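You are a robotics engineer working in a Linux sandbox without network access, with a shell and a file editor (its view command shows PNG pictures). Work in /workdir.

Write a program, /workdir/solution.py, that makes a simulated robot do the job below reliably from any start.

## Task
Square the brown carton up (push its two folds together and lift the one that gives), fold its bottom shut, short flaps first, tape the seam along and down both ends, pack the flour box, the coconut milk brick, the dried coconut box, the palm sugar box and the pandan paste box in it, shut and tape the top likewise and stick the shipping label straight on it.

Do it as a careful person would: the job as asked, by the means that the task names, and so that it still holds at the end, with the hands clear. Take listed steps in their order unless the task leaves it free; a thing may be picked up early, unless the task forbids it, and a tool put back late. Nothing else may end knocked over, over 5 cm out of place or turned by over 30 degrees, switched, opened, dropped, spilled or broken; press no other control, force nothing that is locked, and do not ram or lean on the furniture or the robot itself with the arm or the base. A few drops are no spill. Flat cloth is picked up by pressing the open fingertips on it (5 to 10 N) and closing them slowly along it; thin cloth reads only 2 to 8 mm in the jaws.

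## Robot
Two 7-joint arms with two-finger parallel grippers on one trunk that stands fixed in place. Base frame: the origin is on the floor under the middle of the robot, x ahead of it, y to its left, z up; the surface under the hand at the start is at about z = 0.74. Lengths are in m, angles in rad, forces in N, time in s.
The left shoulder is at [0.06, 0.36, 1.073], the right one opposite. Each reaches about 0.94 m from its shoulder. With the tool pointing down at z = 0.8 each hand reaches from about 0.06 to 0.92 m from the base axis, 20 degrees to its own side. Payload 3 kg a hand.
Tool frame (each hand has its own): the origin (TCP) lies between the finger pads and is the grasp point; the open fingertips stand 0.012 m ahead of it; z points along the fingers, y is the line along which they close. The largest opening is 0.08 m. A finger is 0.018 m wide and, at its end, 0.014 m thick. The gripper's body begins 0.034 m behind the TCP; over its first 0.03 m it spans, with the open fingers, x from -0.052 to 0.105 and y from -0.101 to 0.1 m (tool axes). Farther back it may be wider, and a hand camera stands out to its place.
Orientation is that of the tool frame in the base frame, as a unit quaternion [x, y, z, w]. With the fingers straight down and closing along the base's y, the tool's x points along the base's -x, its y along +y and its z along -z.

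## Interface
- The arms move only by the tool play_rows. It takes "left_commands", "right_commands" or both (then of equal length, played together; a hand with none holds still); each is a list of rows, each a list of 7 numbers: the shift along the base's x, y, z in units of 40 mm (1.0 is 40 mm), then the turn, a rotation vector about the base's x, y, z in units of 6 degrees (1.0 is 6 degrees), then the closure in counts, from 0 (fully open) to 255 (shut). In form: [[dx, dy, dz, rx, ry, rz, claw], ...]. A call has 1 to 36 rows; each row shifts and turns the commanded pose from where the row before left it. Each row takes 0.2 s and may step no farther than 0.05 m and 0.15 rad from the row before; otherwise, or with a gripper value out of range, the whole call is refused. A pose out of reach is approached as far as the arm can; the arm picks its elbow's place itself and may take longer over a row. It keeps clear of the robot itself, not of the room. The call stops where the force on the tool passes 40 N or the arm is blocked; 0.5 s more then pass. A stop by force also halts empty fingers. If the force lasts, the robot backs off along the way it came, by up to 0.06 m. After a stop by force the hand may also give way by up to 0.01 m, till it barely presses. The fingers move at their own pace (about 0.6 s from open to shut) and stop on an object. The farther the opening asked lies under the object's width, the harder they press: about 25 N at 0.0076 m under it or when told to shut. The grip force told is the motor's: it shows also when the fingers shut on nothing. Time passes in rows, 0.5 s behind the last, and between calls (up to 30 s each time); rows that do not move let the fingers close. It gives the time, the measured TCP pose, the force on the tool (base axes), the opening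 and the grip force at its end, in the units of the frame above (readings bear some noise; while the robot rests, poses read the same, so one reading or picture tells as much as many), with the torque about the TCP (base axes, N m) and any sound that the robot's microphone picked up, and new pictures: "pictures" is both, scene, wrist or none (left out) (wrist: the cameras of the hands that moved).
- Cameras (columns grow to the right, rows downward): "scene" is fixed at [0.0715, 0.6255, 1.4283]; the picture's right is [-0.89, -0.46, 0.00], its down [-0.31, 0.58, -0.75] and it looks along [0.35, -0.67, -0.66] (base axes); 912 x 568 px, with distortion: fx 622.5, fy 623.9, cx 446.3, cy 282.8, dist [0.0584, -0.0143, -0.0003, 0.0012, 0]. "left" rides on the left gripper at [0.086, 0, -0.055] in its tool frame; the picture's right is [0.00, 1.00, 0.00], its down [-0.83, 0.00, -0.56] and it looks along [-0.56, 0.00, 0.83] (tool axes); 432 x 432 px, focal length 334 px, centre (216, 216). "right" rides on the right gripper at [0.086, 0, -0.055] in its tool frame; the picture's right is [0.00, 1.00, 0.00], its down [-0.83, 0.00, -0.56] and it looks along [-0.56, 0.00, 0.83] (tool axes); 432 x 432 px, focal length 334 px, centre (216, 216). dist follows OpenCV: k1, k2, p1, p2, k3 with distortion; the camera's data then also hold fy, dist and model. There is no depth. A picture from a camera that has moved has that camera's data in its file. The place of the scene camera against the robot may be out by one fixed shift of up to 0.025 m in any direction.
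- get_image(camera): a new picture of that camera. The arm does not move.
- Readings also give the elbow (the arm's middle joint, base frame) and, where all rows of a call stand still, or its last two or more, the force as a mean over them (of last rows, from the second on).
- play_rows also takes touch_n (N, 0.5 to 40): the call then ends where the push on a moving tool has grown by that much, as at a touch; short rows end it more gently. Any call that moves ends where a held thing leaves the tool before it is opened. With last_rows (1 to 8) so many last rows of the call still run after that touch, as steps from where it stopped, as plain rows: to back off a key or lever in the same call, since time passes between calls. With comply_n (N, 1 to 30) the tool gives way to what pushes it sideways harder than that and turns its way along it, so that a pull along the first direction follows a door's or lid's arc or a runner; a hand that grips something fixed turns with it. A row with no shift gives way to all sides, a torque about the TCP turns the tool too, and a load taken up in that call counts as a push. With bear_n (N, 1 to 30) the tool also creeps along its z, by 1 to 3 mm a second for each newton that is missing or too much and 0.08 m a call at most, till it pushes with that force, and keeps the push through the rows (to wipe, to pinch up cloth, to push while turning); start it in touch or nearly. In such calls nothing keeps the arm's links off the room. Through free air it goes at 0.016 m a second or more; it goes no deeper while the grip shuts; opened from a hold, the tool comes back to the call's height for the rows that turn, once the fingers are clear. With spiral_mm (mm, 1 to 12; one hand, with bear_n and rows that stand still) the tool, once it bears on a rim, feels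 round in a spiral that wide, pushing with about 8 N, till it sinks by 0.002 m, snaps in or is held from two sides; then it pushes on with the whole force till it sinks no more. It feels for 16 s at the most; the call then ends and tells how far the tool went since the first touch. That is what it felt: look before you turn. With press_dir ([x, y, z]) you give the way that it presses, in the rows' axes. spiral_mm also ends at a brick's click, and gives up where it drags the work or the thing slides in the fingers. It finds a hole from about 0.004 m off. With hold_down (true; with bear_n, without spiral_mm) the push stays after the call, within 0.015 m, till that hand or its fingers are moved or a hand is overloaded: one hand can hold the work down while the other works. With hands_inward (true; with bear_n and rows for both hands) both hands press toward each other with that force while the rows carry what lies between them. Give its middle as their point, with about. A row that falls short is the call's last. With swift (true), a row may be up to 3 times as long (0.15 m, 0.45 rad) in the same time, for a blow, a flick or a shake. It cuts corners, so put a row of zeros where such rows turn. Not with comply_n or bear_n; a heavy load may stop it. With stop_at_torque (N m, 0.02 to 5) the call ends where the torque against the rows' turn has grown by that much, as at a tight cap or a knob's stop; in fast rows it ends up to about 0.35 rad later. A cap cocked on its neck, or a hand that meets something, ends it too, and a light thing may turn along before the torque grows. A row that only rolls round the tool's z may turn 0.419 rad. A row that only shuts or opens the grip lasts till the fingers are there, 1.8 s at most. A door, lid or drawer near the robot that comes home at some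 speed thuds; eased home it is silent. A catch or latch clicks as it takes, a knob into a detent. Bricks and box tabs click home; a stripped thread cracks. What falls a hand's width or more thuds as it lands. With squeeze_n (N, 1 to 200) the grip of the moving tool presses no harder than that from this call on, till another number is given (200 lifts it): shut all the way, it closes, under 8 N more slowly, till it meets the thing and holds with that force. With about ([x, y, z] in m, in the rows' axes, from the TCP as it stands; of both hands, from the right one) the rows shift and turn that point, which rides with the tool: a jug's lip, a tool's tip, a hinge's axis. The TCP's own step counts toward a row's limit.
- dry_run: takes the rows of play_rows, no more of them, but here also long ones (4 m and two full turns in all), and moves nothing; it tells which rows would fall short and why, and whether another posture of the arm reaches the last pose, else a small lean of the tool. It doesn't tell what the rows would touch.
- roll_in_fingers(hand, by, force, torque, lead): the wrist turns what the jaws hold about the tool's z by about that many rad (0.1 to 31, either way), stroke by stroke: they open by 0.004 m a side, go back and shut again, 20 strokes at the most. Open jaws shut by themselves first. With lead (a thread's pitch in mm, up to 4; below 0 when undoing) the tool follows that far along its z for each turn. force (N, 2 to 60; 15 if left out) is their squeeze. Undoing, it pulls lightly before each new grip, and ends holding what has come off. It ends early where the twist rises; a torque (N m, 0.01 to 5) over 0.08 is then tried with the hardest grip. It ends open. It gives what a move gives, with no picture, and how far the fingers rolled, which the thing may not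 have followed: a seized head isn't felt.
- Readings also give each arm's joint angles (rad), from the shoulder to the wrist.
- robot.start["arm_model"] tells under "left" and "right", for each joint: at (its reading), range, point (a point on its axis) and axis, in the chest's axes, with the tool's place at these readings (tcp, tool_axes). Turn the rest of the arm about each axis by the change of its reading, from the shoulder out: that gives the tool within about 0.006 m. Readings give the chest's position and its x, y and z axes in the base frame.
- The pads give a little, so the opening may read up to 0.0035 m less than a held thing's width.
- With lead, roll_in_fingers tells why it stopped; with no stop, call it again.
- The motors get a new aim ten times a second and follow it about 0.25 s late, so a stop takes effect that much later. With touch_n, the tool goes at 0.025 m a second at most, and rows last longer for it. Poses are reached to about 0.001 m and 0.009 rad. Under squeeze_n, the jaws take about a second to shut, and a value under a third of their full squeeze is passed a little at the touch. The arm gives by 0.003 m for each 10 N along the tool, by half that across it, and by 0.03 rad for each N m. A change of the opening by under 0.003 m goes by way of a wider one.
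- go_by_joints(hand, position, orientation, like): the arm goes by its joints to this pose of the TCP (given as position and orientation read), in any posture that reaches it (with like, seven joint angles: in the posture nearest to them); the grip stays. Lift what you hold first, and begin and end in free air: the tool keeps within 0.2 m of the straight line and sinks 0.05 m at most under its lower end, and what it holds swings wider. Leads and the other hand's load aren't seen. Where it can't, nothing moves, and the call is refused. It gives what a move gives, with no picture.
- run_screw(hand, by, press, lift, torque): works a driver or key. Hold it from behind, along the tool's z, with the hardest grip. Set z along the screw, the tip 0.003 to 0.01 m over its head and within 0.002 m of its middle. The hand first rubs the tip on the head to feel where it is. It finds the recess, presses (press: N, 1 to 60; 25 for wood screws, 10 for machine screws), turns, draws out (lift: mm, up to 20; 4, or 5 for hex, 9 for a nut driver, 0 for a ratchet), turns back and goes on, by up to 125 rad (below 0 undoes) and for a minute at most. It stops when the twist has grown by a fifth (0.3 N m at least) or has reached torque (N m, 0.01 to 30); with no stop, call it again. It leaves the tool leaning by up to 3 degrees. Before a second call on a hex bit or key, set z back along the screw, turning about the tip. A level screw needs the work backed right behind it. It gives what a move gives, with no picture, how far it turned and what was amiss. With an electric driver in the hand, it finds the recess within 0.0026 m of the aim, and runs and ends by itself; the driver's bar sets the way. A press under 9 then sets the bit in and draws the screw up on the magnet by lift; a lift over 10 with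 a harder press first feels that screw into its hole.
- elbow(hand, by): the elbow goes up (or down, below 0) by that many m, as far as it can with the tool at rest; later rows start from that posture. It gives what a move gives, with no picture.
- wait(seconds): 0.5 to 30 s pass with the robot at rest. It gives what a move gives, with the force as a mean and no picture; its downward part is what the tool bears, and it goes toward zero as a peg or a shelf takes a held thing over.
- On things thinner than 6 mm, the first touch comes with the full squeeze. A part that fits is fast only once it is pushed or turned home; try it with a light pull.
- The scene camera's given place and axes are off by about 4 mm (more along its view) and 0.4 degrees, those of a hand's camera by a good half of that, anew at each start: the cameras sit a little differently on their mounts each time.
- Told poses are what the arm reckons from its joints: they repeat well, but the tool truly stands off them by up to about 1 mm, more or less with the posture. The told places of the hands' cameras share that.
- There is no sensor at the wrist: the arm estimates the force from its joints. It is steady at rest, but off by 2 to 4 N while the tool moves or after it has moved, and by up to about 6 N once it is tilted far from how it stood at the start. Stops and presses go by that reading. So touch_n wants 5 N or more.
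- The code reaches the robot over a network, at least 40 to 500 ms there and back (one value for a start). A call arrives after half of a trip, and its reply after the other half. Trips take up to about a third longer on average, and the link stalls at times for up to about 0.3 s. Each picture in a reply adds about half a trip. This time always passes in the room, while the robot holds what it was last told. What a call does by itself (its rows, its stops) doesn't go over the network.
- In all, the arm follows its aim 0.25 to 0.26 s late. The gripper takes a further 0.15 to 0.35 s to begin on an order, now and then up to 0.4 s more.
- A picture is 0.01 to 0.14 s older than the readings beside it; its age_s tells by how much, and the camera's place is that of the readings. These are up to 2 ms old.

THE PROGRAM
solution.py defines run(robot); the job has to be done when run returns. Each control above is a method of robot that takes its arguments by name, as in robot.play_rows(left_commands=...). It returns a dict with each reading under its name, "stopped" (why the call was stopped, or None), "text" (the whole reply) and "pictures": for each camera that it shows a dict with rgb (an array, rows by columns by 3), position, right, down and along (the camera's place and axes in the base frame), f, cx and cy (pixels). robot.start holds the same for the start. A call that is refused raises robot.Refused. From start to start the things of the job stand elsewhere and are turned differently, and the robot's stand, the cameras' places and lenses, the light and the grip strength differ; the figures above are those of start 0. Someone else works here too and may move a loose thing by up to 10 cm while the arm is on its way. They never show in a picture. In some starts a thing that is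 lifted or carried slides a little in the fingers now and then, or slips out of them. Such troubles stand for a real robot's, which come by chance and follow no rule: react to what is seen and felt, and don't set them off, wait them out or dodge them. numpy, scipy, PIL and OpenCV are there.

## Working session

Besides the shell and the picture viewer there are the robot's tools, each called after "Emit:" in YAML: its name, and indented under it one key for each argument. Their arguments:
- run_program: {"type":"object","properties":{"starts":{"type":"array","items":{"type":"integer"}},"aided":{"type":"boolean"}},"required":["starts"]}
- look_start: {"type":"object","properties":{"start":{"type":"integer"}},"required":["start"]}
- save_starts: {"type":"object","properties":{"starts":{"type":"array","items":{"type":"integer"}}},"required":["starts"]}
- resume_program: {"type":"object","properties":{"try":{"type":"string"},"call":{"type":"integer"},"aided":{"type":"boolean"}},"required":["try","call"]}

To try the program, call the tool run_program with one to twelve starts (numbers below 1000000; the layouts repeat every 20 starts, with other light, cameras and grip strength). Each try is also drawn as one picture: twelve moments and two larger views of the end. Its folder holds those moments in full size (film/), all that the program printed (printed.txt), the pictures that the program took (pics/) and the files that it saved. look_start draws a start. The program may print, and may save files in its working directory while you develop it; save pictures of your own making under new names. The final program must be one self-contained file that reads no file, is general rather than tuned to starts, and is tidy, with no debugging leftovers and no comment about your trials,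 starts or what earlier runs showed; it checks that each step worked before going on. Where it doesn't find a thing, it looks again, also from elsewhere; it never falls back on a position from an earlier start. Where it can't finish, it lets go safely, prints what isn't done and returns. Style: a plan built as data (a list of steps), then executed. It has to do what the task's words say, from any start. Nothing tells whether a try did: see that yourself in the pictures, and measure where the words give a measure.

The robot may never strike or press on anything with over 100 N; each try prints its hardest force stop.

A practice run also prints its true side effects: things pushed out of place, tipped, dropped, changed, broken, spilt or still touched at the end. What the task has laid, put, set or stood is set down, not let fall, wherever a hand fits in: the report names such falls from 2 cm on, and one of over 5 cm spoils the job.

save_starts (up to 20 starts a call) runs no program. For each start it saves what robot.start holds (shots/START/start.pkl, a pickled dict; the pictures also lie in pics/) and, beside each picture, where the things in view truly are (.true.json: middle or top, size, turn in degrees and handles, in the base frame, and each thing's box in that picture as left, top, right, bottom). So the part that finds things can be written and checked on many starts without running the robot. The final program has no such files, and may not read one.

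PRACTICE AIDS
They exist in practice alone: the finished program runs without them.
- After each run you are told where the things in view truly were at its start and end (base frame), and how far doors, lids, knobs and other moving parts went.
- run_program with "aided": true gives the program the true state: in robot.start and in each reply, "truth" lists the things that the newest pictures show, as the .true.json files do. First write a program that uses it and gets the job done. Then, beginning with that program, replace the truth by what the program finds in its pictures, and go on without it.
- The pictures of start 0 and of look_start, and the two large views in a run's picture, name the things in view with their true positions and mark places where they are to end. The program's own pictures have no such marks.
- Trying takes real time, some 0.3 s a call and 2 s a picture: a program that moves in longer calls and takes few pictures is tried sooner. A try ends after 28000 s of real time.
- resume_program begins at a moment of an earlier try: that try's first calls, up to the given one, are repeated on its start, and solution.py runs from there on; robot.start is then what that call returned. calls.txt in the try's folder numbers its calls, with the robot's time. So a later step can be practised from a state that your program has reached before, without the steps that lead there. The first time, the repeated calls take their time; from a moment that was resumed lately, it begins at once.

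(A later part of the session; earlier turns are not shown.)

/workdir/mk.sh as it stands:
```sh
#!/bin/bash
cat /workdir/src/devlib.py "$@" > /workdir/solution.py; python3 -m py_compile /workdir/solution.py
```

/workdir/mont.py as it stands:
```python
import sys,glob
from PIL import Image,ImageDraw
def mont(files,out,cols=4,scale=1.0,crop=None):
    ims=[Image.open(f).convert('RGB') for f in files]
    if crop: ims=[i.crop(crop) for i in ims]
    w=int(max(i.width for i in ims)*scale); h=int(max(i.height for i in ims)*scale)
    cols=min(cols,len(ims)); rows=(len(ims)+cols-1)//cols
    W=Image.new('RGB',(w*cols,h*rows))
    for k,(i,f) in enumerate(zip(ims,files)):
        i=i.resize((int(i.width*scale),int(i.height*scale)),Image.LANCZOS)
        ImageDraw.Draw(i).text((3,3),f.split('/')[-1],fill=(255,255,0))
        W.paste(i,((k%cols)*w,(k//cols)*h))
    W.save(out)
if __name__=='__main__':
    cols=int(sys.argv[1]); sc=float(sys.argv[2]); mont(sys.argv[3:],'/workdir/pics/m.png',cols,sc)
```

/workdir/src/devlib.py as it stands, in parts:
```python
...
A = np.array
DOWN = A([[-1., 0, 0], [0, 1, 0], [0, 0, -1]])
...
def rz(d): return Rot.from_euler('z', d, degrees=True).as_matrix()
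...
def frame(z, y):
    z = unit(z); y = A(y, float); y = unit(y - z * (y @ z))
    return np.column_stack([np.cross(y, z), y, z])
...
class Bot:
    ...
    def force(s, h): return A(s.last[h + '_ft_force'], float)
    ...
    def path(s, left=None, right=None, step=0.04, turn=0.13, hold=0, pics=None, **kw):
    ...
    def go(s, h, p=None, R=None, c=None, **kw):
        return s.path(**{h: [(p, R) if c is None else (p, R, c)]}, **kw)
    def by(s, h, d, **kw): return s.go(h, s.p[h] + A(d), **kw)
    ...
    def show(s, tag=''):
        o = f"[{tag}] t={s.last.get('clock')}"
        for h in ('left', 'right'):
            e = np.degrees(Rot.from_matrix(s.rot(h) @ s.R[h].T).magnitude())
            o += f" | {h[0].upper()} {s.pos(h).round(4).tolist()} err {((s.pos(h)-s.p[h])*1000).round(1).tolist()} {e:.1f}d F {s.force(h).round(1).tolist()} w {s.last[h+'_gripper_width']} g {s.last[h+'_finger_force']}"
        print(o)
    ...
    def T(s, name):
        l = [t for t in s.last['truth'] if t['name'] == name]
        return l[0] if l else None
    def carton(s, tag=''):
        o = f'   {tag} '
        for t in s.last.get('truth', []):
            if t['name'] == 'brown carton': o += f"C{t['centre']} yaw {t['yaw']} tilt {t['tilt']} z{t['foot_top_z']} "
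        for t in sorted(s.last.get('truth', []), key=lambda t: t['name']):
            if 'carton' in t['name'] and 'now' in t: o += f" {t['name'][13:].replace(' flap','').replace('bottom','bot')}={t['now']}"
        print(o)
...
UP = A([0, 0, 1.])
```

Emit:
run_program:
  starts: [3]
  aided: true

```text
start 3: the program ran to its end; ended at 41 s after 20 calls; force stops 0; side effects: kit carton left is still touched; picture: runs/004_start3/film.png
truly, at the start (base frame, m): brown carton middle [0.433, -0.05, 0.742], turned -90.0 degrees; flour box middle [0.314, 0.239, 0.76], turned -96.0 degrees; brown carton inside top [0.388, -0.05, 0.828], turned -90.0 degrees; coconut milk brick middle [0.622, 0.135, 0.758], turned 12.0 degrees; dried coconut box middle [0.621, -0.005, 0.759], turned -92.0 degrees; palm sugar box middle [0.613, -0.292, 0.757], turned 107.0 degrees; pandan paste box middle [0.458, 0.262, 0.757], turned -138.0 degrees; shipping label middle [0.553, 0.24, 0.815], turned -90.0 degrees; carton leaflet middle [0.782, -0.135, 0.873], turned -90.0 degrees; brown carton back top flap middle [0.527, -0.22, 0.752], turned to 0.0 degrees (shut 90.0, open 0.0); label feeder middle [0.579, 0.24, 0.777], turned -90.0 degrees; brown carton back wall middle [0.433, -0.22, 0.752], turned to 178.0 degrees (shut 90.0, open 0.0); brown carton front top flap middle [0.527, -0.05, 0.742], turned to 0.0 degrees (shut 90.0, open 0.0); wooden pusher middle [0.453, 0.375, 0.781], turned -90.0 degrees; brown carton left top flap middle [0.523, -0.015, 0.749], turned to 0.0 degrees (shut 90.0, open 0.0); red tape gun middle [0.462, -0.476, 0.769], turned 10.0 degrees
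truly, at the end (base frame, m): brown carton middle [0.434, -0.038, 0.742], turned -90.0 degrees; flour box middle [0.314, 0.239, 0.76], turned -96.0 degrees; brown carton inside top [0.389, -0.038, 0.828], turned -90.0 degrees; dried coconut box middle [0.621, -0.005, 0.759], turned -92.0 degrees; palm sugar box middle [0.613, -0.292, 0.757], turned 107.0 degrees; pandan paste box middle [0.458, 0.262, 0.757], turned -138.0 degrees; brown carton left wall middle [0.434, -0.003, 0.749], turned to 2.0 degrees (shut 90.0, open 0.0); brown carton left bottom flap middle [0.344, -0.003, 0.749], turned to 0.0 degrees (shut 90.0, open 0.0); brown carton left top flap middle [0.524, -0.004, 0.749], turned to 0.0 degrees (shut 90.0, open 0.0); brown carton front bottom flap middle [0.34, -0.038, 0.742], turned to 0.0 degrees (shut 90.0, open 0.0); red tape gun middle [0.462, -0.476, 0.769], turned 10.0 degrees; brown carton front top flap middle [0.528, -0.039, 0.742], turned to 0.0 degrees (shut 90.0, open 0.0); brown carton back wall middle [0.433, -0.208, 0.752], turned to 178.0 degrees (shut 90.0, open 0.0); brown carton back bottom flap middle [0.34, -0.208, 0.752], turned to 0.0 degrees (shut 90.0, open 0.0); brown carton back top flap middle [0.527, -0.209, 0.752], turned to 0.0 degrees (shut 90.0, open 0.0); red checked napkin middle [0.455, -0.714, 0.763], its own corners [[0.455, -0.619, 0.741], [0.555, -0.677, 0.741], [0.485, -0.764, 0.744], [0.365, -0.698, 0.741]], 19% lying open
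truly, parts that move: brown carton back top flap turns from 90 (shut) to 0 (open) degrees: 0 at the start, 0 to 0 on the way, 0 at the end; brown carton back wall turns from 90 (shut) to 0 (open) degrees: 178 at the start, 178 to 178 on the way, 178 at the end; brown carton front top flap turns from 90 (shut) to 0 (open) degrees: 0 at the start, 0 to 0 on the way, 0 at the end; brown carton left top flap turns from 90 (shut) to 0 (open) degrees: 0 at the start, 0 to 0 on the way, 0 at the end; brown carton left wall turns from 90 (shut) to 0 (open) degrees: 2 at the start, 2 to 2 on the way, 2 at the end; brown carton left bottom flap turns from 90 (shut) to 0 (open) degrees: 0 at the start, 0 to 0 on the way, 0 at the end; brown carton back bottom flap turns from 90 (shut) to 0 (open) degrees: 0 at the start, 0 to 0 on the way, 0 at the end; brown carton front bottom flap turns from 90 (shut) to 0 (open) degrees: 0 at the start, 0 to 0 on the way, 0 at the end
.0
[20] t=22.8 | L [0.433, 0.0871, 0.7578] err [0.0, 0.2, -0.0] 0.1d F [0.8, -0.2, 2.5] w 0.046 g 0.1 | R [0.432, -0.3273, 0.8059] err [-1.0, -0.4, -0.3] 0.2d F [0.7, 1.0, -1.5] w 0.046 g 0.0
    C[0.434, -0.038, 0.742] yaw -90.0 tilt 0 z[0.74, 0.743]  back bot=0.0 back top=0.0 back wall=178.0 front bot=0.0 front top=0.0 left bot=0.0 left top=0.0 left wall=2.0
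[30] t=24.7 | L [0.433, 0.0873, 0.7577] err [0.0, 0.4, -0.1] 0.1d F [0.9, 0.9, 2.4] w 0.046 g 0.2 | R [0.432, -0.3139, 0.8331] err [-1.0, 0.4, 0.0] 0.2d F [0.8, 0.3, -1.4] w 0.046 g 0.1
    C[0.434, -0.038, 0.742] yaw -90.0 tilt 0 z[0.74, 0.743]  back bot=0.0 back top=0.0 back wall=178.0 front bot=0.0 front top=0.0 left bot=0.0 left top=0.0 left wall=2.0
[40] t=26.8 | L [0.433, 0.0873, 0.7577] err [0.0, 0.4, -0.1] 0.1d F [1.1, 1.0, 2.1] w 0.046 g 0.0 | R [0.4322, -0.2979, 0.8574] err [-0.8, -0.6, 0.1] 0.2d F [1.9, -0.2, 0.0] w 0.046 g 0.0
    C[0.434, -0.038, 0.742] yaw -90.0 tilt 0 z[0.74, 0.743]  back bot=0.0 back top=0.0 back wall=178.0 front bot=0.0 front top=0.0 left bot=0.0 left top=0.0 left wall=2.0
[50] t=28.7 | L [0.433, 0.0873, 0.7577] err [0.0, 0.4, -0.1] 0.1d F [1.0, 0.8, 1.8] w 0.046 g 0.1 | R [0.4323, -0.2768, 0.8779] err [-0.7, -0.4, -0.4] 0.2d F [2.6, 0.0, -0.1] w 0.046 g 0.1
    C[0.434, -0.038, 0.742] yaw -90.0 tilt 0 z[0.74, 0.743]  back bot=0.0 back top=0.0 back wall=178.0 front bot=0.0 front top=0.0 left bot=0.0 left top=0.0 left wall=2.0
[60] t=30.7 | L [0.433, 0.0873, 0.7577] err [0.0, 0.4, -0.1] 0.1d F [0.9, 0.4, 1.5] w 0.046 g 0.0 | R [0.432, -0.2521, 0.8951] err [-1.0, 0.0, -0.2] 0.2d F [-0.4, 1.5, -1.7] w 0.046 g 0.0
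    C[0.434, -0.038, 0.742] yaw -90.0 tilt 0 z[0.74, 0.743]  back bot=0.0 back top=0.0 back wall=178.0 front bot=0.0 front top=0.0 left bot=0.0 left top=0.0 left wall=2.0
[60] t=33.3 | L [0.433, 0.0872, 0.7577] err [0.0, 0.3, -0.1] 0.1d F [0.6, -0.1, 2.0] w 0.046 g 0.0 | R [0.4321, -0.3248, 0.8335] err [-0.9, -0.5, 0.4] 0.2d F [1.3, 0.9, -0.3] w 0.046 g 0.1
    C[0.434, -0.038, 0.742] yaw -90.0 tilt 0 z[0.74, 0.743]  back bot=0.0 back top=0.0 back wall=178.0 front bot=0.0 front top=0.0 left bot=0.0 left top=0.0 left wall=2.0
    C[0.434, -0.038, 0.742] yaw -90.0 tilt 0 z[0.74, 0.743]  back bot=0.0 back top=0.0 back wall=178.0 front bot=0.0 front top=0.0 left bot=0.0 left top=0.0 left wall=2.0
    C[0.434, -0.038, 0.742] yaw -90.0 tilt 0 z[0.74, 0.743]  back bot=0.0 back top=0.0 back wall=178.0 front bot=0.0 front top=0.0 left bot=0.0 left top=0.0 left wall=2.0
```

```bash
cd /workdir; grep -E "down|push" runs/004_start3/printed.txt | cut -c1-220; grep -A1 push runs/004_start3/printed.txt | grep "C\[" | cut -c1-40 | tr '\n' ' '; sed -n 3p runs/004_start3/printed.txt;  ls runs/004_start3/pics/*.png | xargs -n1 basename | tr '\n' ' '; python3 mont.py 3 1 $(ls runs/004_start3/pics/*_left.png | sed -n '3p;4p')  $(ls runs/004_start3/pics/*_right.png | sed -n '3p')
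```

```text
[down] t=5.8 | L [0.4332, 0.0868, 0.7577] err [0.2, -0.1, -0.1] 0.2d F [0.7, -0.7, -0.5] w 0.046 g 0.0 | R [0.4322, -0.3611, 0.7535] err [-0.8, -0.1, -0.5] 0.2d F [1.7, -1.1, -1.0] w 0.046 g 0.0
[push] t=7.2 | L [0.4331, 0.0868, 0.7578] err [0.1, -0.1, -0.0] 0.2d F [0.6, -0.7, -0.4] w 0.046 g 0.1 | R [0.4323, -0.3584, 0.7536] err [-0.7, -0.4, -0.4] 0.2d F [0.4, -0.6, -0.3] w 0.046 g 0.1
[push] t=8.7 | L [0.433, 0.0868, 0.7578] err [0.0, -0.1, -0.0] 0.2d F [0.3, -1.0, 0.0] w 0.046 g 0.1 | R [0.4323, -0.3553, 0.7535] err [-0.7, -0.3, -0.5] 0.2d F [0.9, -0.6, 0.0] w 0.046 g 0.0
[push] t=10.1 | L [0.4331, 0.0868, 0.7578] err [0.1, -0.1, -0.0] 0.2d F [0.4, -1.1, 0.0] w 0.046 g 0.1 | R [0.4325, -0.3521, 0.7535] err [-0.5, -0.1, -0.5] 0.2d F [1.4, -1.2, 0.9] w 0.046 g 0.0
[push] t=11.4 | L [0.4331, 0.0868, 0.7578] err [0.1, -0.1, -0.0] 0.2d F [0.3, -1.2, 0.1] w 0.046 g 0.0 | R [0.4325, -0.349, 0.7536] err [-0.5, 0.0, -0.4] 0.2d F [1.2, -1.0, 1.6] w 0.046 g 0.1
[push] t=12.8 | L [0.4331, 0.0868, 0.7578] err [0.1, -0.1, -0.0] 0.2d F [0.2, -1.3, 0.2] w 0.046 g 0.0 | R [0.4322, -0.3459, 0.7535] err [-0.8, 0.1, -0.5] 0.2d F [1.9, -0.7, 0.4] w 0.046 g 0.0
[push] t=14.1 | L [0.433, 0.0868, 0.7578] err [0.0, -0.1, -0.0] 0.2d F [0.4, -1.4, 0.3] w 0.046 g 0.2 | R [0.4322, -0.3433, 0.7534] err [-0.8, -0.3, -0.6] 0.2d F [2.0, -0.3, -1.3] w 0.046 g 0.1
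[push] t=15.5 | L [0.433, 0.0868, 0.7578] err [0.0, -0.1, -0.0] 0.2d F [-0.1, -1.2, 0.2] w 0.046 g 0.0 | R [0.432, -0.3402, 0.7536] err [-1.0, -0.2, -0.4] 0.2d F [2.2, 0.5, -1.8] w 0.046 g 0.0
[push] t=16.8 | L [0.433, 0.0868, 0.7578] err [0.0, -0.1, -0.0] 0.2d F [0.1, -0.9, 0.0] w 0.046 g 0.1 | R [0.4323, -0.3374, 0.7537] err [-0.7, -0.4, -0.3] 0.2d F [2.6, 0.8, -0.5] w 0.046 g 0.1
    C[0.433, -0.05, 0.742] yaw -90.0 til     C[0.433, -0.05, 0.742] yaw -90.0 til     C[0.433, -0.05, 0.742] yaw -90.0 til     C[0.433, -0.05, 0.742] yaw -90.0 til     C[0.433, -0.047, 0.742] yaw -90.0 ti     C[0.434, -0.045, 0.742] yaw -90.0 ti     C[0.434, -0.041, 0.742] yaw -90.0 ti     C[0.434, -0.039, 0.742] yaw -90.0 ti [0.297, 0.098, 0.283, 2.567, 1.339, 0.49, 0.925] [0.033, -0.103, -0.038, 2.82, -0.01, 0.419, 1.58]
000_left.png 000_right.png 000_scene.png 001_left.png 001_right.png 001_scene.png 002_left.png 002_right.png 002_scene.png 014_right.png 014_scene.png 016_right.png 016_scene.png 019_right.png 019_scene.png 021_right.png 021_scene.png 
```

View /workdir/pics/m.png

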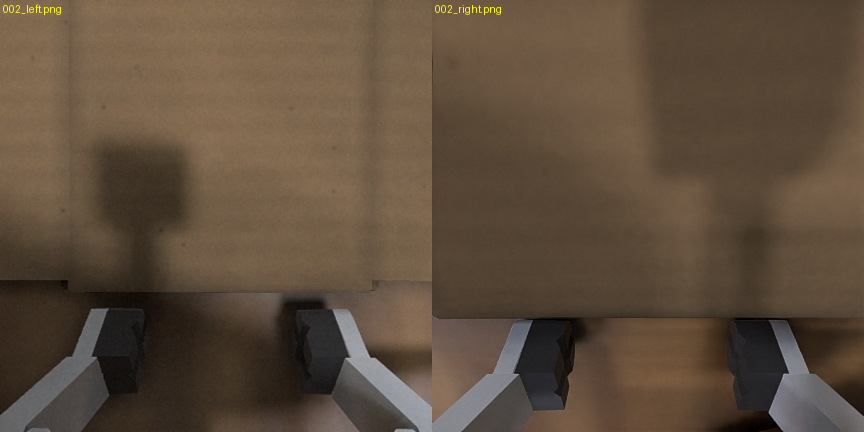

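```bash
cd /workdir; cat >> src/devlib.py <<'E'
_log = open('log.txt', 'w')
_print = print
def print(*a, **k):
    _print(*a, **k, file=_log); _log.flush()
E
sed -i 's/o += f" | {h\[0\].upper()} {s.pos(h).round(4).tolist()} err {((s.pos(h)-s.p\[h\])\*1000).round(1).tolist()} {e:.1f}d F {s.force(h).round(1).tolist()} w {s.last\[h+._gripper_width.\]} g {s.last\[h+._finger_force.\]}"/f3 = lambda v, n: " ".join(f"{x:.{n}f}" for x in v); o += f" | {h[0].upper()} {f3(s.pos(h)*1000,0)} e {f3((s.pos(h)-s.p[h])*1000,0)} {e:.1f}d F {f3(s.force(h),1)} w {s.last[h+chr(95)+'"'"'gripper_width'"'"']*1000:.1f}"/' src/devlib.py; grep -n "f3" src/devlib.py
cat > exp/a1.py <<'E'
def run(robot):
    b = Bot(robot)
    t = b.T('brown carton'); c = A(t['centre']); c[2] = 0.74; yaw = t['yaw']
    u = rz(yaw) @ A([1,0,0]); v = np.cross(UP, u)
    P = lambda s, z, w=0: c + u*s + UP*z + v*w
    tl = 35
    zl = u*np.sin(np.radians(tl)) - UP*np.cos(np.radians(tl))
    RL = frame(zl, -v); RR = frame(-UP, v)
    tipL = P(-0.12-0.002, 0.007); pL = tipL - zl*0.012
    pR = P(0.29+0.009+0.006, 0.014)
    b.path(left=[(pL+UP*0.12, RL, 110)], right=[(pR+UP*0.12, RR, 110)]); b.show('over')
    b.path(left=[(pL, RL)], right=[(pR, RR)], step=0.02, hold=3, pics='both'); b.show('down'); b.carton()
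    b.by('right', -u*0.03, step=0.002, touch_n=7); b.show('push'); b.carton()
    b.go('right', hold=4); b.show('push'); b.carton()
    p0 = b.p['right'].copy() - u*0.001
    def arc(a): return p0 + u*0.17*(np.cos(np.radians(a))-np.cos(np.radians(2))) + UP*0.17*(np.sin(np.radians(a))-np.sin(np.radians(2)))
    a0 = 2
    for a in (6, 12, 20, 30, 40, 50, 60):
        b.path(right=[(arc(x), RR) for x in np.linspace(a0, a, 5)[1:]], hold=3, pics='both' if a in (12, 30, 60) else None); b.show(a); b.carton(); a0 = a
    b.path(right=[(arc(x)+u*0.01, RR) for x in np.linspace(60, 30, 8)[1:]], hold=3); b.show(a); b.carton()
    b.by('right', u*0.03+UP*0.03, hold=3, pics='both'); b.carton()
    b.last = robot.wait(seconds=5); b.carton()
E
./mk.sh exp/a1.py
```

```text
80:            f3 = lambda v, n: " ".join(f"{x:.{n}f}" for x in v); o += f" | {h[0].upper()} {f3(s.pos(h)*1000,0)} e {f3((s.pos(h)-s.p[h])*1000,0)} {e:.1f}d F {f3(s.force(h),1)} w {s.last[h+chr(95)+'gripper_width']*1000:.1f}"
```

Emit:
run_program:
  starts: [3]
  aided: true

```text
start 3: the program ran to its end; ended at 33 s after 14 calls; force stops 0; side effects: kit carton left is still touched; picture: runs/005_start3/film.png
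truly, at the start (base frame, m): brown carton middle [0.433, -0.05, 0.742], turned -90.0 degrees; flour box middle [0.314, 0.239, 0.76], turned -96.0 degrees; brown carton inside top [0.388, -0.05, 0.828], turned -90.0 degrees; coconut milk brick middle [0.622, 0.135, 0.758], turned 12.0 degrees; dried coconut box middle [0.621, -0.005, 0.759], turned -92.0 degrees; palm sugar box middle [0.613, -0.292, 0.757], turned 107.0 degrees; pandan paste box middle [0.458, 0.262, 0.757], turned -138.0 degrees; shipping label middle [0.553, 0.24, 0.815], turned -90.0 degrees; carton leaflet middle [0.782, -0.135, 0.873], turned -90.0 degrees; brown carton back top flap middle [0.527, -0.22, 0.752], turned to 0.0 degrees (shut 90.0, open 0.0); label feeder middle [0.579, 0.24, 0.777], turned -90.0 degrees; brown carton back wall middle [0.433, -0.22, 0.752], turned to 178.0 degrees (shut 90.0, open 0.0); brown carton front top flap middle [0.527, -0.05, 0.742], turned to 0.0 degrees (shut 90.0, open 0.0); wooden pusher middle [0.453, 0.375, 0.781], turned -90.0 degrees; brown carton left top flap middle [0.523, -0.015, 0.749], turned to 0.0 degrees (shut 90.0, open 0.0); red tape gun middle [0.462, -0.476, 0.769], turned 10.0 degrees
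truly, at the end (base frame, m): brown carton middle [0.434, -0.044, 0.742], turned -90.0 degrees; flour box middle [0.314, 0.239, 0.76], turned -96.0 degrees; brown carton inside top [0.389, -0.044, 0.828], turned -90.0 degrees; dried coconut box middle [0.621, -0.005, 0.759], turned -92.0 degrees; palm sugar box middle [0.613, -0.292, 0.757], turned 107.0 degrees; pandan paste box middle [0.458, 0.262, 0.757], turned -138.0 degrees; brown carton left wall middle [0.434, -0.008, 0.749], turned to 2.0 degrees (shut 90.0, open 0.0); brown carton left top flap middle [0.524, -0.009, 0.749], turned to 0.0 degrees (shut 90.0, open 0.0); brown carton left bottom flap middle [0.344, -0.008, 0.749], turned to 0.0 degrees (shut 90.0, open 0.0); red tape gun middle [0.462, -0.476, 0.769], turned 10.0 degrees; brown carton front top flap middle [0.527, -0.044, 0.742], turned to 0.0 degrees (shut 90.0, open 0.0); brown carton front bottom flap middle [0.34, -0.044, 0.742], turned to 0.0 degrees (shut 90.0, open 0.0); brown carton back wall middle [0.433, -0.214, 0.752], turned to 178.0 degrees (shut 90.0, open 0.0); brown carton back bottom flap middle [0.34, -0.213, 0.752], turned to 0.0 degrees (shut 90.0, open 0.0); brown carton back top flap middle [0.527, -0.214, 0.752], turned to 0.0 degrees (shut 90.0, open 0.0); red checked napkin middle [0.455, -0.714, 0.763], its own corners [[0.455, -0.619, 0.741], [0.555, -0.677, 0.741], [0.485, -0.764, 0.744], [0.365, -0.698, 0.741]], 19% lying open
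truly, parts that move: brown carton back top flap turns from 90 (shut) to 0 (open) degrees: 0 at the start, 0 to 0 on the way, 0 at the end; brown carton back wall turns from 90 (shut) to 0 (open) degrees: 178 at the start, 178 to 178 on the way, 178 at the end; brown carton front top flap turns from 90 (shut) to 0 (open) degrees: 0 at the start, 0 to 0 on the way, 0 at the end; brown carton left top flap turns from 90 (shut) to 0 (open) degrees: 0 at the start, 0 to 0 on the way, 0 at the end; brown carton left wall turns from 90 (shut) to 0 (open) degrees: 2 at the start, 2 to 2 on the way, 2 at the end; brown carton left bottom flap turns from 90 (shut) to 0 (open) degrees: 0 at the start, 0 to 0 on the way, 0 at the end; brown carton back bottom flap turns from 90 (shut) to 0 (open) degrees: 0 at the start, 0 to 0 on the way, 0 at the end; brown carton front bottom flap turns from 90 (shut) to 0 (open) degrees: 0 at the start, 0 to 0 on the way, 0 at the end
```

```bash
cd /workdir; R=$(ls -d runs/* | tail -1); ls $R; cat $R/log.txt | sed 's/ [a-z]* \(bot\|top\)=-\?0.0//g'
```

```text
calls.txt
film
film.png
log.txt
pics
printed.txt
solution.py
[over] t=3.2 | L 434 79 878 e 1 0 1 0.2d F -0.6 -1.7 -0.7 w 46.0 | R 432 -356 874 e -1 -1 1 0.3d F 1.2 1.7 0.0 w 46.0
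[down] t=5.5 | L 434 80 758 e 1 1 1 0.2d F 0.1 -0.7 -0.4 w 46.0 | R 432 -355 753 e -1 -0 -1 0.3d F 0.3 0.6 0.5 w 46.0
    C[0.433, -0.05, 0.742] yaw -90.0 tilt 0 z[0.74, 0.743]  back wall=178.0 left wall=2.0
STOPPED stopped in row 9 (right hand): the force on the tool changed by as much as was asked; the commanded pose now lies on the row's line, as far along as the tool got
[push] t=8.0 | L 434 81 758 e 1 2 2 0.2d F 0.5 -1.1 0.6 w 46.0 | R 432 -342 754 e 0 0 0 0.0d F 1.2 0.3 -0.1 w 46.0
    C[0.433, -0.044, 0.742] yaw -90.0 tilt 0 z[0.74, 0.743]  back wall=178.0 left wall=2.0
[push] t=9.6 | L 434 81 758 e 1 2 2 0.2d F 0.4 -1.4 0.7 w 46.0 | R 432 -343 754 e 0 -0 0 0.0d F 1.3 0.6 0.4 w 46.0
    C[0.433, -0.044, 0.742] yaw -90.0 tilt 0 z[0.74, 0.743]  back wall=178.0 left wall=2.0
[6] t=11.5 | L 434 81 759 e 1 3 2 0.2d F 0.3 0.5 1.5 w 46.0 | R 433 -341 766 e 0 -1 0 0.2d F 0.2 -2.7 0.0 w 46.0
    C[0.434, -0.043, 0.742] yaw -90.0 tilt 0 z[0.74, 0.745]  back wall=178.0 left wall=2.0
[12] t=13.5 | L 434 81 759 e 1 2 2 0.1d F -0.2 -2.1 1.9 w 46.0 | R 432 -338 783 e 0 -0 0 0.4d F 2.5 0.6 -0.8 w 46.0
    C[0.433, -0.043, 0.742] yaw -90.0 tilt 0 z[0.74, 0.743]  back wall=178.0 left wall=2.0
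[20] t=15.5 | L 434 81 759 e 1 2 2 0.1d F -0.6 -1.5 1.8 w 46.0 | R 432 -332 806 e 0 -0 0 0.4d F 1.7 0.6 -1.5 w 46.0
    C[0.433, -0.043, 0.742] yaw -90.0 tilt 0 z[0.74, 0.743]  back wall=178.0 left wall=2.0
[30] t=17.4 | L 434 81 759 e 1 2 2 0.1d F -0.4 -0.7 1.4 w 46.0 | R 432 -319 832 e 0 -1 -0 0.4d F 1.6 -0.2 -1.2 w 46.0
    C[0.433, -0.043, 0.742] yaw -90.0 tilt 0 z[0.74, 0.743]  back wall=178.0 left wall=2.0
[40] t=19.5 | L 434 81 759 e 1 2 2 0.2d F -0.4 -1.0 1.7 w 46.0 | R 432 -302 857 e 0 -0 0 0.4d F 0.9 -0.6 0.2 w 46.0
    C[0.433, -0.043, 0.742] yaw -90.0 tilt 0 z[0.74, 0.743]  back wall=178.0 left wall=2.0
[50] t=21.4 | L 434 81 759 e 1 2 2 0.1d F -0.5 -1.1 1.5 w 46.0 | R 432 -281 878 e 0 -1 -0 0.4d F 0.6 0.5 -0.6 w 46.0
    C[0.433, -0.043, 0.742] yaw -90.0 tilt 0 z[0.74, 0.743]  back wall=178.0 left wall=2.0
[60] t=23.4 | L 434 81 759 e 1 2 2 0.2d F -0.4 -0.6 1.0 w 46.0 | R 433 -257 895 e 0 -0 0 0.4d F 0.7 1.1 -1.0 w 46.0
    C[0.434, -0.043, 0.742] yaw -90.0 tilt 0 z[0.74, 0.743]  back wall=178.0 left wall=2.0
[60] t=26.0 | L 434 81 759 e 1 2 2 0.2d F -0.4 -0.3 1.0 w 46.0 | R 433 -329 833 e 0 -0 1 0.4d F -0.8 1.2 1.1 w 46.0
    C[0.433, -0.043, 0.742] yaw -90.0 tilt 0 z[0.74, 0.743]  back wall=178.0 left wall=2.0
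    C[0.434, -0.044, 0.742] yaw -90.0 tilt 0 z[0.74, 0.743]  back wall=178.0 left wall=2.0
    C[0.434, -0.044, 0.742] yaw -90.0 tilt 0 z[0.74, 0.743]  back wall=178.0 left wall=2.0
```

```bash
cd /workdir; cat > lg <<'E'
#!/bin/bash
R=$(ls -d /workdir/runs/* | tail -1); cat $R/log.txt | sed 's/ [a-z]* \(bot\|top\)=-\?0.0//g; s/; the commanded pose.*//' | cut -c1-${1:-200}; cat $R/printed.txt | tail -8
E
chmod +x lg
python3 - <<'E'
s=open('/workdir/exp/a1.py').read()
s=s.replace("""    b.go('right', hold=4); b.show('push'); b.carton()
""","""    for k in range(6):
        b.by('right', -u*0.001, hold=4); b.show('push')
        if b.force('right')@u > 7: break
""").replace(" - u*0.001\n    def arc","\n    def arc").replace("(6, 12, 20,","(4, 6, 9, 12, 20,")
open('/workdir/exp/a1.py','w').write(s)
E
./mk.sh exp/a1.py
```

```text
(no output)
```

Emit:
run_program:
  starts: [3]
  aided: true

```text
start 3: the program ran to its end; ended at 45 s after 21 calls; force stops 1, the hardest at 43 N; side effects: kit carton left is still touched; picture: runs/006_start3/film.png
truly, at the start (base frame, m): brown carton middle [0.433, -0.05, 0.742], turned -90.0 degrees; flour box middle [0.314, 0.239, 0.76], turned -96.0 degrees; brown carton inside top [0.388, -0.05, 0.828], turned -90.0 degrees; coconut milk brick middle [0.622, 0.135, 0.758], turned 12.0 degrees; dried coconut box middle [0.621, -0.005, 0.759], turned -92.0 degrees; palm sugar box middle [0.613, -0.292, 0.757], turned 107.0 degrees; pandan paste box middle [0.458, 0.262, 0.757], turned -138.0 degrees; shipping label middle [0.553, 0.24, 0.815], turned -90.0 degrees; carton leaflet middle [0.782, -0.135, 0.873], turned -90.0 degrees; brown carton back top flap middle [0.527, -0.22, 0.752],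 turned to 0.0 degrees (shut 90.0, open 0.0); label feeder middle [0.579, 0.24, 0.777], turned -90.0 degrees; brown carton back wall middle [0.433, -0.22, 0.752], turned to 178.0 degrees (shut 90.0, open 0.0); brown carton front top flap middle [0.527, -0.05, 0.742], turned to 0.0 degrees (shut 90.0, open 0.0); wooden pusher middle [0.453, 0.375, 0.781], turned -90.0 degrees; brown carton left top flap middle [0.523, -0.015, 0.749], turned to 0.0 degrees (shut 90.0, open 0.0); red tape gun middle [0.462, -0.476, 0.769], turned 10.0 degrees
truly, at the end (base frame, m): brown carton middle [0.435, -0.025, 0.742], turned -90.0 degrees; flour box middle [0.314, 0.239, 0.76], turned -96.0 degrees; brown carton inside top [0.391, -0.025, 0.828], turned -90.0 degrees; dried coconut box middle [0.621, -0.005, 0.759], turned -92.0 degrees; palm sugar box middle [0.613, -0.292, 0.757], turned 107.0 degrees; pandan paste box middle [0.458, 0.262, 0.757], turned -138.0 degrees; brown carton left wall middle [0.435, 0.01, 0.749], turned to 2.0 degrees (shut 90.0, open 0.0); brown carton left bottom flap middle [0.345, 0.011, 0.748], turned to 0.1 degrees (shut 90.0, open 0.0); brown carton left top flap middle [0.525, 0.01, 0.748], turned to 0.1 degrees (shut 90.0, open 0.0); brown carton front bottom flap middle [0.342, -0.024, 0.742], turned to 0.0 degrees (shut 90.0, open 0.0); brown carton front top flap middle [0.529, -0.025, 0.742], turned to 0.0 degrees (shut 90.0, open 0.0); red tape gun middle [0.462, -0.476, 0.769], turned 10.0 degrees; brown carton back wall middle [0.435, -0.195, 0.752], turned to 178.0 degrees (shut 90.0, open 0.0); brown carton back bottom flap middle [0.341, -0.194, 0.751], turned to 0.4 degrees (shut 90.0, open 0.0); brown carton back top flap middle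 [0.529, -0.195, 0.751], turned to 0.4 degrees (shut 90.0, open 0.0); red checked napkin middle [0.455, -0.714, 0.763], its own corners [[0.455, -0.619, 0.741], [0.555, -0.677, 0.741], [0.485, -0.764, 0.744], [0.365, -0.698, 0.741]], 19% lying open
truly, parts that move: brown carton back top flap turns from 90 (shut) to 0 (open) degrees: 0 at the start, 0 to 0.4 on the way, 0.4 at the end; brown carton back wall turns from 90 (shut) to 0 (open) degrees: 178 at the start, 178 to 178 on the way, 178 at the end; brown carton front top flap turns from 90 (shut) to 0 (open) degrees: 0 at the start, 0 to 0 on the way, 0 at the end; brown carton left top flap turns from 90 (shut) to 0 (open) degrees: 0 at the start, 0 to 0.1 on the way, 0.1 at the end; brown carton left wall turns from 90 (shut) to 0 (open) degrees: 2 at the start, 2 to 2 on the way, 2 at the end; brown carton left bottom flap turns from 90 (shut) to 0 (open) degrees: 0 at the start, 0 to 0.1 on the way, 0.1 at the end; brown carton back bottom flap turns from 90 (shut) to 0 (open) degrees: 0 at the start, 0 to 0.4 on the way, 0.4 at the end; brown carton front bottom flap turns from 90 (shut) to 0 (open) degrees: 0 at the start, 0 to 0 on the way, 0 at the end
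```

```bash
cd /workdir; ./lg
```

```text
[over] t=3.2 | L 434 79 877 e 1 1 0 0.1d F 0.1 -1.7 -0.9 w 46.0 | R 432 -356 874 e -1 -1 0 0.4d F 1.1 1.7 -0.3 w 46.0
[down] t=5.5 | L 434 79 757 e 1 0 0 0.2d F 0.2 -0.8 -0.3 w 46.0 | R 432 -356 754 e -1 -1 -1 0.4d F 0.6 0.6 0.7 w 46.0
    C[0.433, -0.05, 0.742] yaw -90.0 tilt 0 z[0.74, 0.743]  back wall=178.0 left wall=2.0
STOPPED stopped in row 9 (right hand): the force on the tool changed by as much as was asked
[push] t=8.0 | L 434 81 758 e 1 2 1 0.3d F 0.5 -1.0 1.2 w 46.0 | R 432 -343 754 e 0 0 0 0.0d F 1.1 0.1 -0.3 w 46.0
    C[0.434, -0.044, 0.742] yaw -90.0 tilt 0 z[0.74, 0.743]  back wall=178.0 left wall=2.0
[push] t=9.5 | L 434 81 758 e 1 2 1 0.2d F 0.6 -1.2 1.6 w 46.0 | R 433 -342 754 e 0 -0 0 0.0d F 1.0 -1.1 0.4 w 46.0
[push] t=11.1 | L 434 82 758 e 1 3 2 0.3d F 0.3 0.2 1.7 w 46.0 | R 432 -341 754 e 0 -1 0 0.0d F 0.2 -2.5 1.0 w 46.0
[push] t=12.6 | L 434 82 758 e 1 3 2 0.3d F 0.1 0.9 1.6 w 46.0 | R 432 -341 754 e -0 -1 0 0.0d F 0.4 -4.0 0.8 w 46.0
[push] t=14.2 | L 434 82 758 e 1 3 2 0.3d F 0.6 1.2 1.9 w 46.0 | R 432 -340 754 e -0 -2 0 0.1d F 1.1 -4.4 -0.3 w 46.0
[push] t=15.8 | L 434 82 759 e 1 4 2 0.3d F 0.1 2.2 2.3 w 46.0 | R 432 -340 754 e -0 -2 0 0.1d F 1.2 -5.4 -0.3 w 46.0
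[push] t=17.3 | L 434 83 759 e 1 4 2 0.3d F -0.2 3.8 2.7 w 46.0 | R 432 -339 754 e -0 -2 0 0.0d F 1.5 -6.6 -0.3 w 46.0
[4] t=19.2 | L 434 83 759 e 1 4 2 0.3d F -0.3 4.6 2.7 w 46.0 | R 432 -339 759 e -0 -2 -0 0.3d F 1.0 -7.0 -1.5 w 46.0
    C[0.434, -0.04, 0.743] yaw -90.0 tilt 1 z[0.74, 0.747]  back wall=178.0 left wall=2.0
[6] t=21.4 | L 434 83 759 e 1 5 2 0.3d F -0.4 5.3 2.9 w 46.0 | R 432 -338 766 e -0 -2 0 0.4d F 0.4 -6.8 -1.2 w 46.0
    C[0.434, -0.04, 0.745] yaw -90.0 tilt 2 z[0.74, 0.75]  back wall=178.0 left wall=2.0
[9] t=23.4 | L 434 84 759 e 1 5 2 0.3d F -0.5 6.2 2.5 w 46.0 | R 433 -338 775 e 0 -3 0 0.3d F 0.6 -5.8 -2.1 w 46.0
    C[0.434, -0.04, 0.748] yaw -90.0 tilt 3 z[0.74, 0.755]  back wall=178.0 left wall=2.0
[12] t=25.3 | L 434 84 759 e 1 6 2 0.3d F -0.8 8.1 3.3 w 46.0 | R 433 -336 783 e 0 -3 -0 0.4d F 0.6 -9.0 -1.2 w 46.0
    C[0.434, -0.039, 0.75] yaw -90.0 tilt 4 z[0.74, 0.76]  back wall=178.0 left wall=2.0
[20] t=27.3 | L 434 87 759 e 1 8 2 0.5d F -0.7 12.2 4.2 w 46.0 | R 433 -332 806 e 0 -5 0 0.2d F 0.4 -14.9 1.7 w 46.0
    C[0.434, -0.036, 0.757] yaw -90.0 tilt 7 z[0.74, 0.774]  back wall=178.0 left wall=2.0
[30] t=29.3 | L 434 91 759 e 2 12 3 0.9d F -0.8 21.5 5.8 w 46.0 | R 433 -322 835 e 0 -8 2 0.2d F 1.7 -27.2 3.8 w 46.0
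    C[0.435, -0.03, 0.765] yaw -90.0 tilt 11 z[0.74, 0.791]  back wall=178.0 left wall=2.0
STOPPED stopped in row 5 (right hand): the force on the tool passed its limit at 43 N (the readings are from after the stop)
[40] t=30.9 | L 434 95 761 e 1 16 5 1.6d F 0.5 -0.5 5.4 w 46.1 | R 433 -311 857 e 0 0 0 0.0d F 1.6 1.9 0.6 w 46.0
    C[0.435, -0.025, 0.742] yaw -90.0 tilt 0 z[0.74, 0.743]  back bot=0.4 back top=0.4 back wall=178.0 left bot=0.1 left top=0.1 left wall=2.0
[50] t=32.8 | L 434 95 761 e 1 16 4 1.5d F -0.8 -0.1 5.6 w 46.1 | R 432 -277 878 e -0 -1 0 0.3d F 1.8 -0.1 -1.6 w 46.0
    C[0.435, -0.025, 0.742] yaw -90.0 tilt 0 z[0.74, 0.743]  back bot=0.4 back top=0.4 back wall=178.0 left bot=0.1 left top=0.1 left wall=2.0
[60] t=34.8 | L 434 95 761 e 1 16 4 1.5d F -0.4 -0.4 5.0 w 46.1 | R 432 -252 895 e -0 -0 -0 0.3d F 0.9 1.7 -1.1 w 46.0
    C[0.435, -0.025, 0.742] yaw -90.0 tilt 0 z[0.74, 0.743]  back bot=0.4 back top=0.4 back wall=178.0 left bot=0.1 left top=0.1 left wall=2.0
[60] t=37.4 | L 434 95 761 e 1 16 4 1.5d F 0.1 0.2 5.1 w 46.1 | R 433 -325 833 e 0 -0 0 0.3d F 1.2 0.8 0.1 w 46.0
    C[0.435, -0.025, 0.742] yaw -90.0 tilt 0 z[0.74, 0.743]  back bot=0.4 back top=0.4 back wall=178.0 left bot=0.1 left top=0.1 left wall=2.0
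    C[0.435, -0.025, 0.742] yaw -90.0 tilt 0 z[0.74, 0.743]  back bot=0.4 back top=0.4 back wall=178.0 left bot=0.1 left top=0.1 left wall=2.0
    C[0.435, -0.025, 0.742] yaw -90.0 tilt 0 z[0.74, 0.743]  back bot=0.4 back top=0.4 back wall=178.0 left bot=0.1 left top=0.1 left wall=2.0
```

```bash
cd /workdir; cat > exp/a2.py <<'E'
def run(robot):
    b = Bot(robot)
    t = b.T('brown carton'); c = A(t['centre']); c[2] = 0.74; yaw = t['yaw']
    u = rz(yaw) @ A([1,0,0]); v = np.cross(UP, u)
    P = lambda s, z, w=0: c + u*s + UP*z + v*w
    tl = 8
    zl = u*np.sin(np.radians(tl)) - UP*np.cos(np.radians(tl))
    RL = frame(zl, -v); RR = frame(zl, v)
    pL = P(-0.12-0.013, 0.002) - zl*0.012
    pR = P(0.29+0.009+0.006, 0.004) - zl*0.012
    b.path(left=[(pL+UP*0.12, RL, 110)], right=[(pR+UP*0.12, RR, 110)]); b.show('over')
    b.path(left=[(pL, RL)], right=[(pR, RR)], step=0.02, hold=3, pics='both'); b.show('down'); b.carton()
    b.by('right', -u*0.03, step=0.002, touch_n=7); b.show('push'); b.carton()
    p0 = b.p['right'].copy()
    b.by('right', -u*0.005, step=0.002, hold=3); b.show('push'); b.carton()
    b.by('right', UP*0.012, step=0.003, hold=3); b.show('lift'); b.carton()
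    ok = False
    for k in range(8):
        b.by('right', -u*0.003, hold=3); b.show('push'); b.carton()
        if b.T('brown carton left wall')['now'] > 4: ok = True; break
    if not ok: return
    def arc(a): return p0 - u*0.004 + u*0.17*(np.cos(np.radians(a))-np.cos(np.radians(2))) + UP*0.17*(np.sin(np.radians(a))-np.sin(np.radians(2)))
    a0 = 10
    for a in (20, 30, 40):
        b.path(right=[(arc(x), RR) for x in np.linspace(a0, a, 5)[1:]], hold=3, pics='both' if a in (12, 30, 60) else None); b.show(a); b.carton(); a0 = a
    b.path(right=[(arc(x)+u*0.01, RR) for x in np.linspace(40, 30, 4)[1:]], hold=3); b.show(a); b.carton()
    b.by('right', u*0.03+UP*0.03, hold=3, pics='both'); b.carton()
    b.last = robot.wait(seconds=5); b.carton()
E
./mk.sh exp/a2.py
```

```text
(no output)
```

Emit:
run_program:
  starts: [3]
  aided: true

```text
start 3: the program ran to its end; ended at 30 s after 14 calls; force stops 1, the hardest at 40 N; side effects: none; picture: runs/007_start3/film.png
truly, at the start (base frame, m): brown carton middle [0.433, -0.05, 0.742], turned -90.0 degrees; flour box middle [0.314, 0.239, 0.76], turned -96.0 degrees; brown carton inside top [0.388, -0.05, 0.828], turned -90.0 degrees; coconut milk brick middle [0.622, 0.135, 0.758], turned 12.0 degrees; dried coconut box middle [0.621, -0.005, 0.759], turned -92.0 degrees; palm sugar box middle [0.613, -0.292, 0.757], turned 107.0 degrees; pandan paste box middle [0.458, 0.262, 0.757], turned -138.0 degrees; shipping label middle [0.553, 0.24, 0.815], turned -90.0 degrees; carton leaflet middle [0.782, -0.135, 0.873], turned -90.0 degrees; brown carton back top flap middle [0.527, -0.22, 0.752], turned to 0.0 degrees (shut 90.0, open 0.0); label feeder middle [0.579, 0.24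, 0.777], turned -90.0 degrees; brown carton back wall middle [0.433, -0.22, 0.752], turned to 178.0 degrees (shut 90.0, open 0.0); brown carton front top flap middle [0.527, -0.05, 0.742], turned to 0.0 degrees (shut 90.0, open 0.0); wooden pusher middle [0.453, 0.375, 0.781], turned -90.0 degrees; brown carton left top flap middle [0.523, -0.015, 0.749], turned to 0.0 degrees (shut 90.0, open 0.0); red tape gun middle [0.462, -0.476, 0.769], turned 10.0 degrees
truly, at the end (base frame, m): flour box middle [0.314, 0.239, 0.76], turned -96.0 degrees; brown carton inside top [0.389, -0.045, 0.828], turned -90.0 degrees; coconut milk brick middle [0.622, 0.135, 0.758], turned 12.0 degrees; dried coconut box middle [0.621, -0.005, 0.759], turned -92.0 degrees; palm sugar box middle [0.613, -0.292, 0.757], turned 107.0 degrees; brown carton left wall middle [0.434, -0.009, 0.756], turned to 6.7 degrees (shut 90.0, open 0.0); brown carton left bottom flap middle [0.344, -0.009, 0.756], turned to 0.0 degrees (shut 90.0, open 0.0); brown carton left top flap middle [0.524, -0.009, 0.756], turned to 0.0 degrees (shut 90.0, open 0.0); red tape gun middle [0.462, -0.476, 0.769], turned 10.0 degrees; brown carton front bottom flap middle [0.34, -0.045, 0.742], turned to 0.0 degrees (shut 90.0, open 0.0); brown carton front top flap middle [0.527, -0.045, 0.742], turned to 0.0 degrees (shut 90.0, open 0.0); brown carton back wall middle [0.433, -0.214, 0.766], turned to 173.3 degrees (shut 90.0, open 0.0); brown carton back bottom flap middle [0.339, -0.213, 0.766], turned to 0.0 degrees (shut 90.0, open 0.0); brown carton back top flap middle [0.527, -0.214, 0.766], turned to 0.0 degrees (shut 90.0, open 0.0); label feeder middle [0.579, 0.24, 0.777], turned -90.0 degrees; red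 checked napkin middle [0.455, -0.714, 0.763], its own corners [[0.455, -0.619, 0.741], [0.555, -0.677, 0.741], [0.485, -0.764, 0.744], [0.365, -0.698, 0.741]], 19% lying open
truly, parts that move: brown carton back top flap turns from 90 (shut) to 0 (open) degrees: 0 at the start, 0 to 0 on the way, 0 at the end; brown carton back wall turns from 90 (shut) to 0 (open) degrees: 178 at the start, 139.7 to 178 on the way, 173.3 at the end; brown carton front top flap turns from 90 (shut) to 0 (open) degrees: 0 at the start, 0 to 0 on the way, 0 at the end; brown carton left top flap turns from 90 (shut) to 0 (open) degrees: 0 at the start, 0 to 0 on the way, 0 at the end; brown carton left wall turns from 90 (shut) to 0 (open) degrees: 2 at the start, 2 to 40.3 on the way, 6.7 at the end; brown carton left bottom flap turns from 90 (shut) to 0 (open) degrees: 0 at the start, 0 to 0 on the way, 0 at the end; brown carton back bottom flap turns from 90 (shut) to 0 (open) degrees: 0 at the start, 0 to 0 on the way, 0 at the end; brown carton front bottom flap turns from 90 (shut) to 0 (open) degrees: 0 at the start, 0 to 0 on the way, 0 at the end
```

```bash
cd /workdir; ./lg
```

```text
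[over] t=3.2 | L 433 85 874 e 0 0 -0 0.2d F -0.4 -0.8 0.0 w 46.0 | R 432 -353 876 e -1 0 1 0.3d F 1.3 1.8 -0.3 w 46.0
STOPPED stopped in row 8 (left hand): the force on the tool passed its limit at 40 N (the readings are from after the stop)
[down] t=5.2 | L 433 84 753 e 0 0 0 0.0d F -0.4 -0.1 0.6 w 46.0 | R 432 -354 756 e 0 0 0 0.0d F 0.4 0.4 0.0 w 46.0
     back wall=178.0 left wall=2.0
STOPPED stopped in row 8 (right hand): the force on the tool changed by as much as was asked
[push] t=7.5 | L 433 86 754 e -0 2 0 0.1d F 0.0 0.3 -0.3 w 46.0 | R 432 -342 756 e 0 0 0 0.0d F 0.9 -0.7 0.2 w 46.0
     back wall=178.0 left wall=2.0
[push] t=9.3 | L 433 88 754 e -1 4 0 0.2d F -0.3 5.9 0.8 w 46.0 | R 432 -340 756 e -1 -3 -0 0.1d F 0.9 -7.1 1.4 w 46.0
     back wall=178.0 left wall=2.0
[lift] t=11.2 | L 433 88 754 e -1 4 0 0.2d F -0.3 4.9 1.4 w 46.0 | R 431 -340 768 e -1 -2 -1 0.1d F 0.7 -5.9 0.1 w 46.0
     back wall=178.0 left wall=2.0
[push] t=12.6 | L 433 90 753 e -0 5 0 0.3d F -0.4 9.4 1.8 w 46.0 | R 431 -338 768 e -2 -3 -0 0.3d F 1.4 -11.3 0.2 w 46.0
     back wall=178.0 left wall=2.0
[push] t=13.9 | L 433 91 753 e -0 7 0 0.4d F -0.2 12.7 2.2 w 46.0 | R 431 -336 768 e -2 -5 -1 0.3d F 2.6 -14.6 -0.3 w 46.0
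     back wall=178.0 left wall=2.0
[push] t=15.3 | L 433 92 753 e -0 8 0 0.5d F -1.1 16.5 3.0 w 46.0 | R 431 -335 768 e -2 -6 -1 0.3d F 2.1 -19.5 -0.1 w 46.0
     back wall=174.1 left wall=5.9
[20] t=17.2 | L 432 89 753 e -1 5 0 0.3d F -1.4 9.3 1.2 w 46.0 | R 432 -330 808 e -1 -2 -1 0.5d F 1.7 -7.2 -1.2 w 46.0
     back wall=161.7 left wall=18.3
[30] t=19.2 | L 432 89 753 e -1 4 0 0.2d F -1.5 8.5 1.0 w 46.0 | R 432 -318 836 e -1 -2 0 0.5d F 1.9 -9.7 2.0 w 46.0
    C[0.433, -0.042, 0.742] yaw -90.0 tilt 0 z[0.74, 0.744]  back wall=150.0 left wall=30.0
[40] t=21.4 | L 432 89 753 e -1 5 0 0.2d F -1.3 8.8 1.1 w 46.0 | R 432 -301 861 e -0 -3 1 0.4d F 0.2 -8.8 4.2 w 46.0
    C[0.433, -0.042, 0.742] yaw -90.0 tilt 0 z[0.74, 0.744]  back wall=139.7 left wall=40.3
[40] t=23.1 | L 433 86 754 e 0 2 0 0.0d F -0.5 1.0 -0.6 w 46.0 | R 432 -326 835 e -1 0 -0 0.2d F 1.2 1.5 0.0 w 46.0
    C[0.434, -0.045, 0.742] yaw -90.0 tilt 0 z[0.74, 0.743]  back wall=173.3 left wall=6.7
     back wall=173.3 left wall=6.7
     back wall=173.3 left wall=6.7
```

```bash
cd /workdir; cat > exp/a3.py <<'E'
def run(robot):
    b = Bot(robot)
    t = b.T('brown carton'); c = A(t['centre']); c[2] = 0.74; yaw = t['yaw']
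    u = rz(yaw) @ A([1,0,0]); v = np.cross(UP, u)
    P = lambda s, z, w=0: c + u*s + UP*z + v*w
    sd = lambda a: np.sin(np.radians(a)); cd = lambda a: np.cos(np.radians(a))
    zl = u*sd(8) - UP*cd(8)
    RL = frame(zl, -v); RR = frame(zl, v)
    pL = P(-0.12-0.013, 0.003) - zl*0.012
    pR = P(0.29+0.009+0.006, 0.005) - zl*0.012
    b.path(left=[(pL+UP*0.12, RL, 110)], right=[(pR+UP*0.12, RR, 110)])
    b.path(left=[(pL+UP*0.01, RL)], right=[(pR+UP*0.01, RR)], step=0.03)
    b.path(left=[(pL, RL)], right=[(pR, RR)], step=0.004, hold=1); b.show('down'); b.carton()
    b.by('right', -u*0.03, step=0.002, touch_n=7); b.show('push'); b.carton()
    p0 = b.p['right'].copy()
    b.by('right', -u*0.005, step=0.002)
    b.by('right', UP*0.012, step=0.003)
    b.by('right', -u*0.012, step=0.002, hold=2); b.show('push'); b.carton()
    K = A([0.009, 0, 0.006])
    k0 = p0 + RR @ K
    def pose(a, t, off=0.003, dz=0):
        R = frame(-u*sd(t) - UP*cd(t), v)
        k = k0 - u*off + u*0.17*(cd(a)-cd(2)) + UP*(0.17*(sd(a)-sd(2)) + dz)
        return k - R @ K, R
    b.path(right=[pose(a, -8+(a-10)*1.5) for a in np.linspace(12, 42, 11)], turn=0.08, hold=2, pics='both'); b.show('42'); b.carton()
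    b.by('left', -u*0.01, step=0.002, hold=2); b.show('left off'); b.carton()
    b.by('left', -u*0.06+UP*0.15, hold=2, pics='both'); b.carton()
    b.go('left', [0.40,0.33,1.05], DOWN)
    a0 = 42
    for a in (55, 70, 90):
        b.path(right=[pose(x, min(40+(x-42)*0.5, 55)) for x in np.linspace(a0, a, 6)[1:]], hold=2, pics='scene'); b.show(a); b.carton(); a0 = a
    b.by('right', u*0.03, step=0.005, hold=3, pics='both'); b.carton()
E
./mk.sh exp/a3.py
```

```text
(no output)
```

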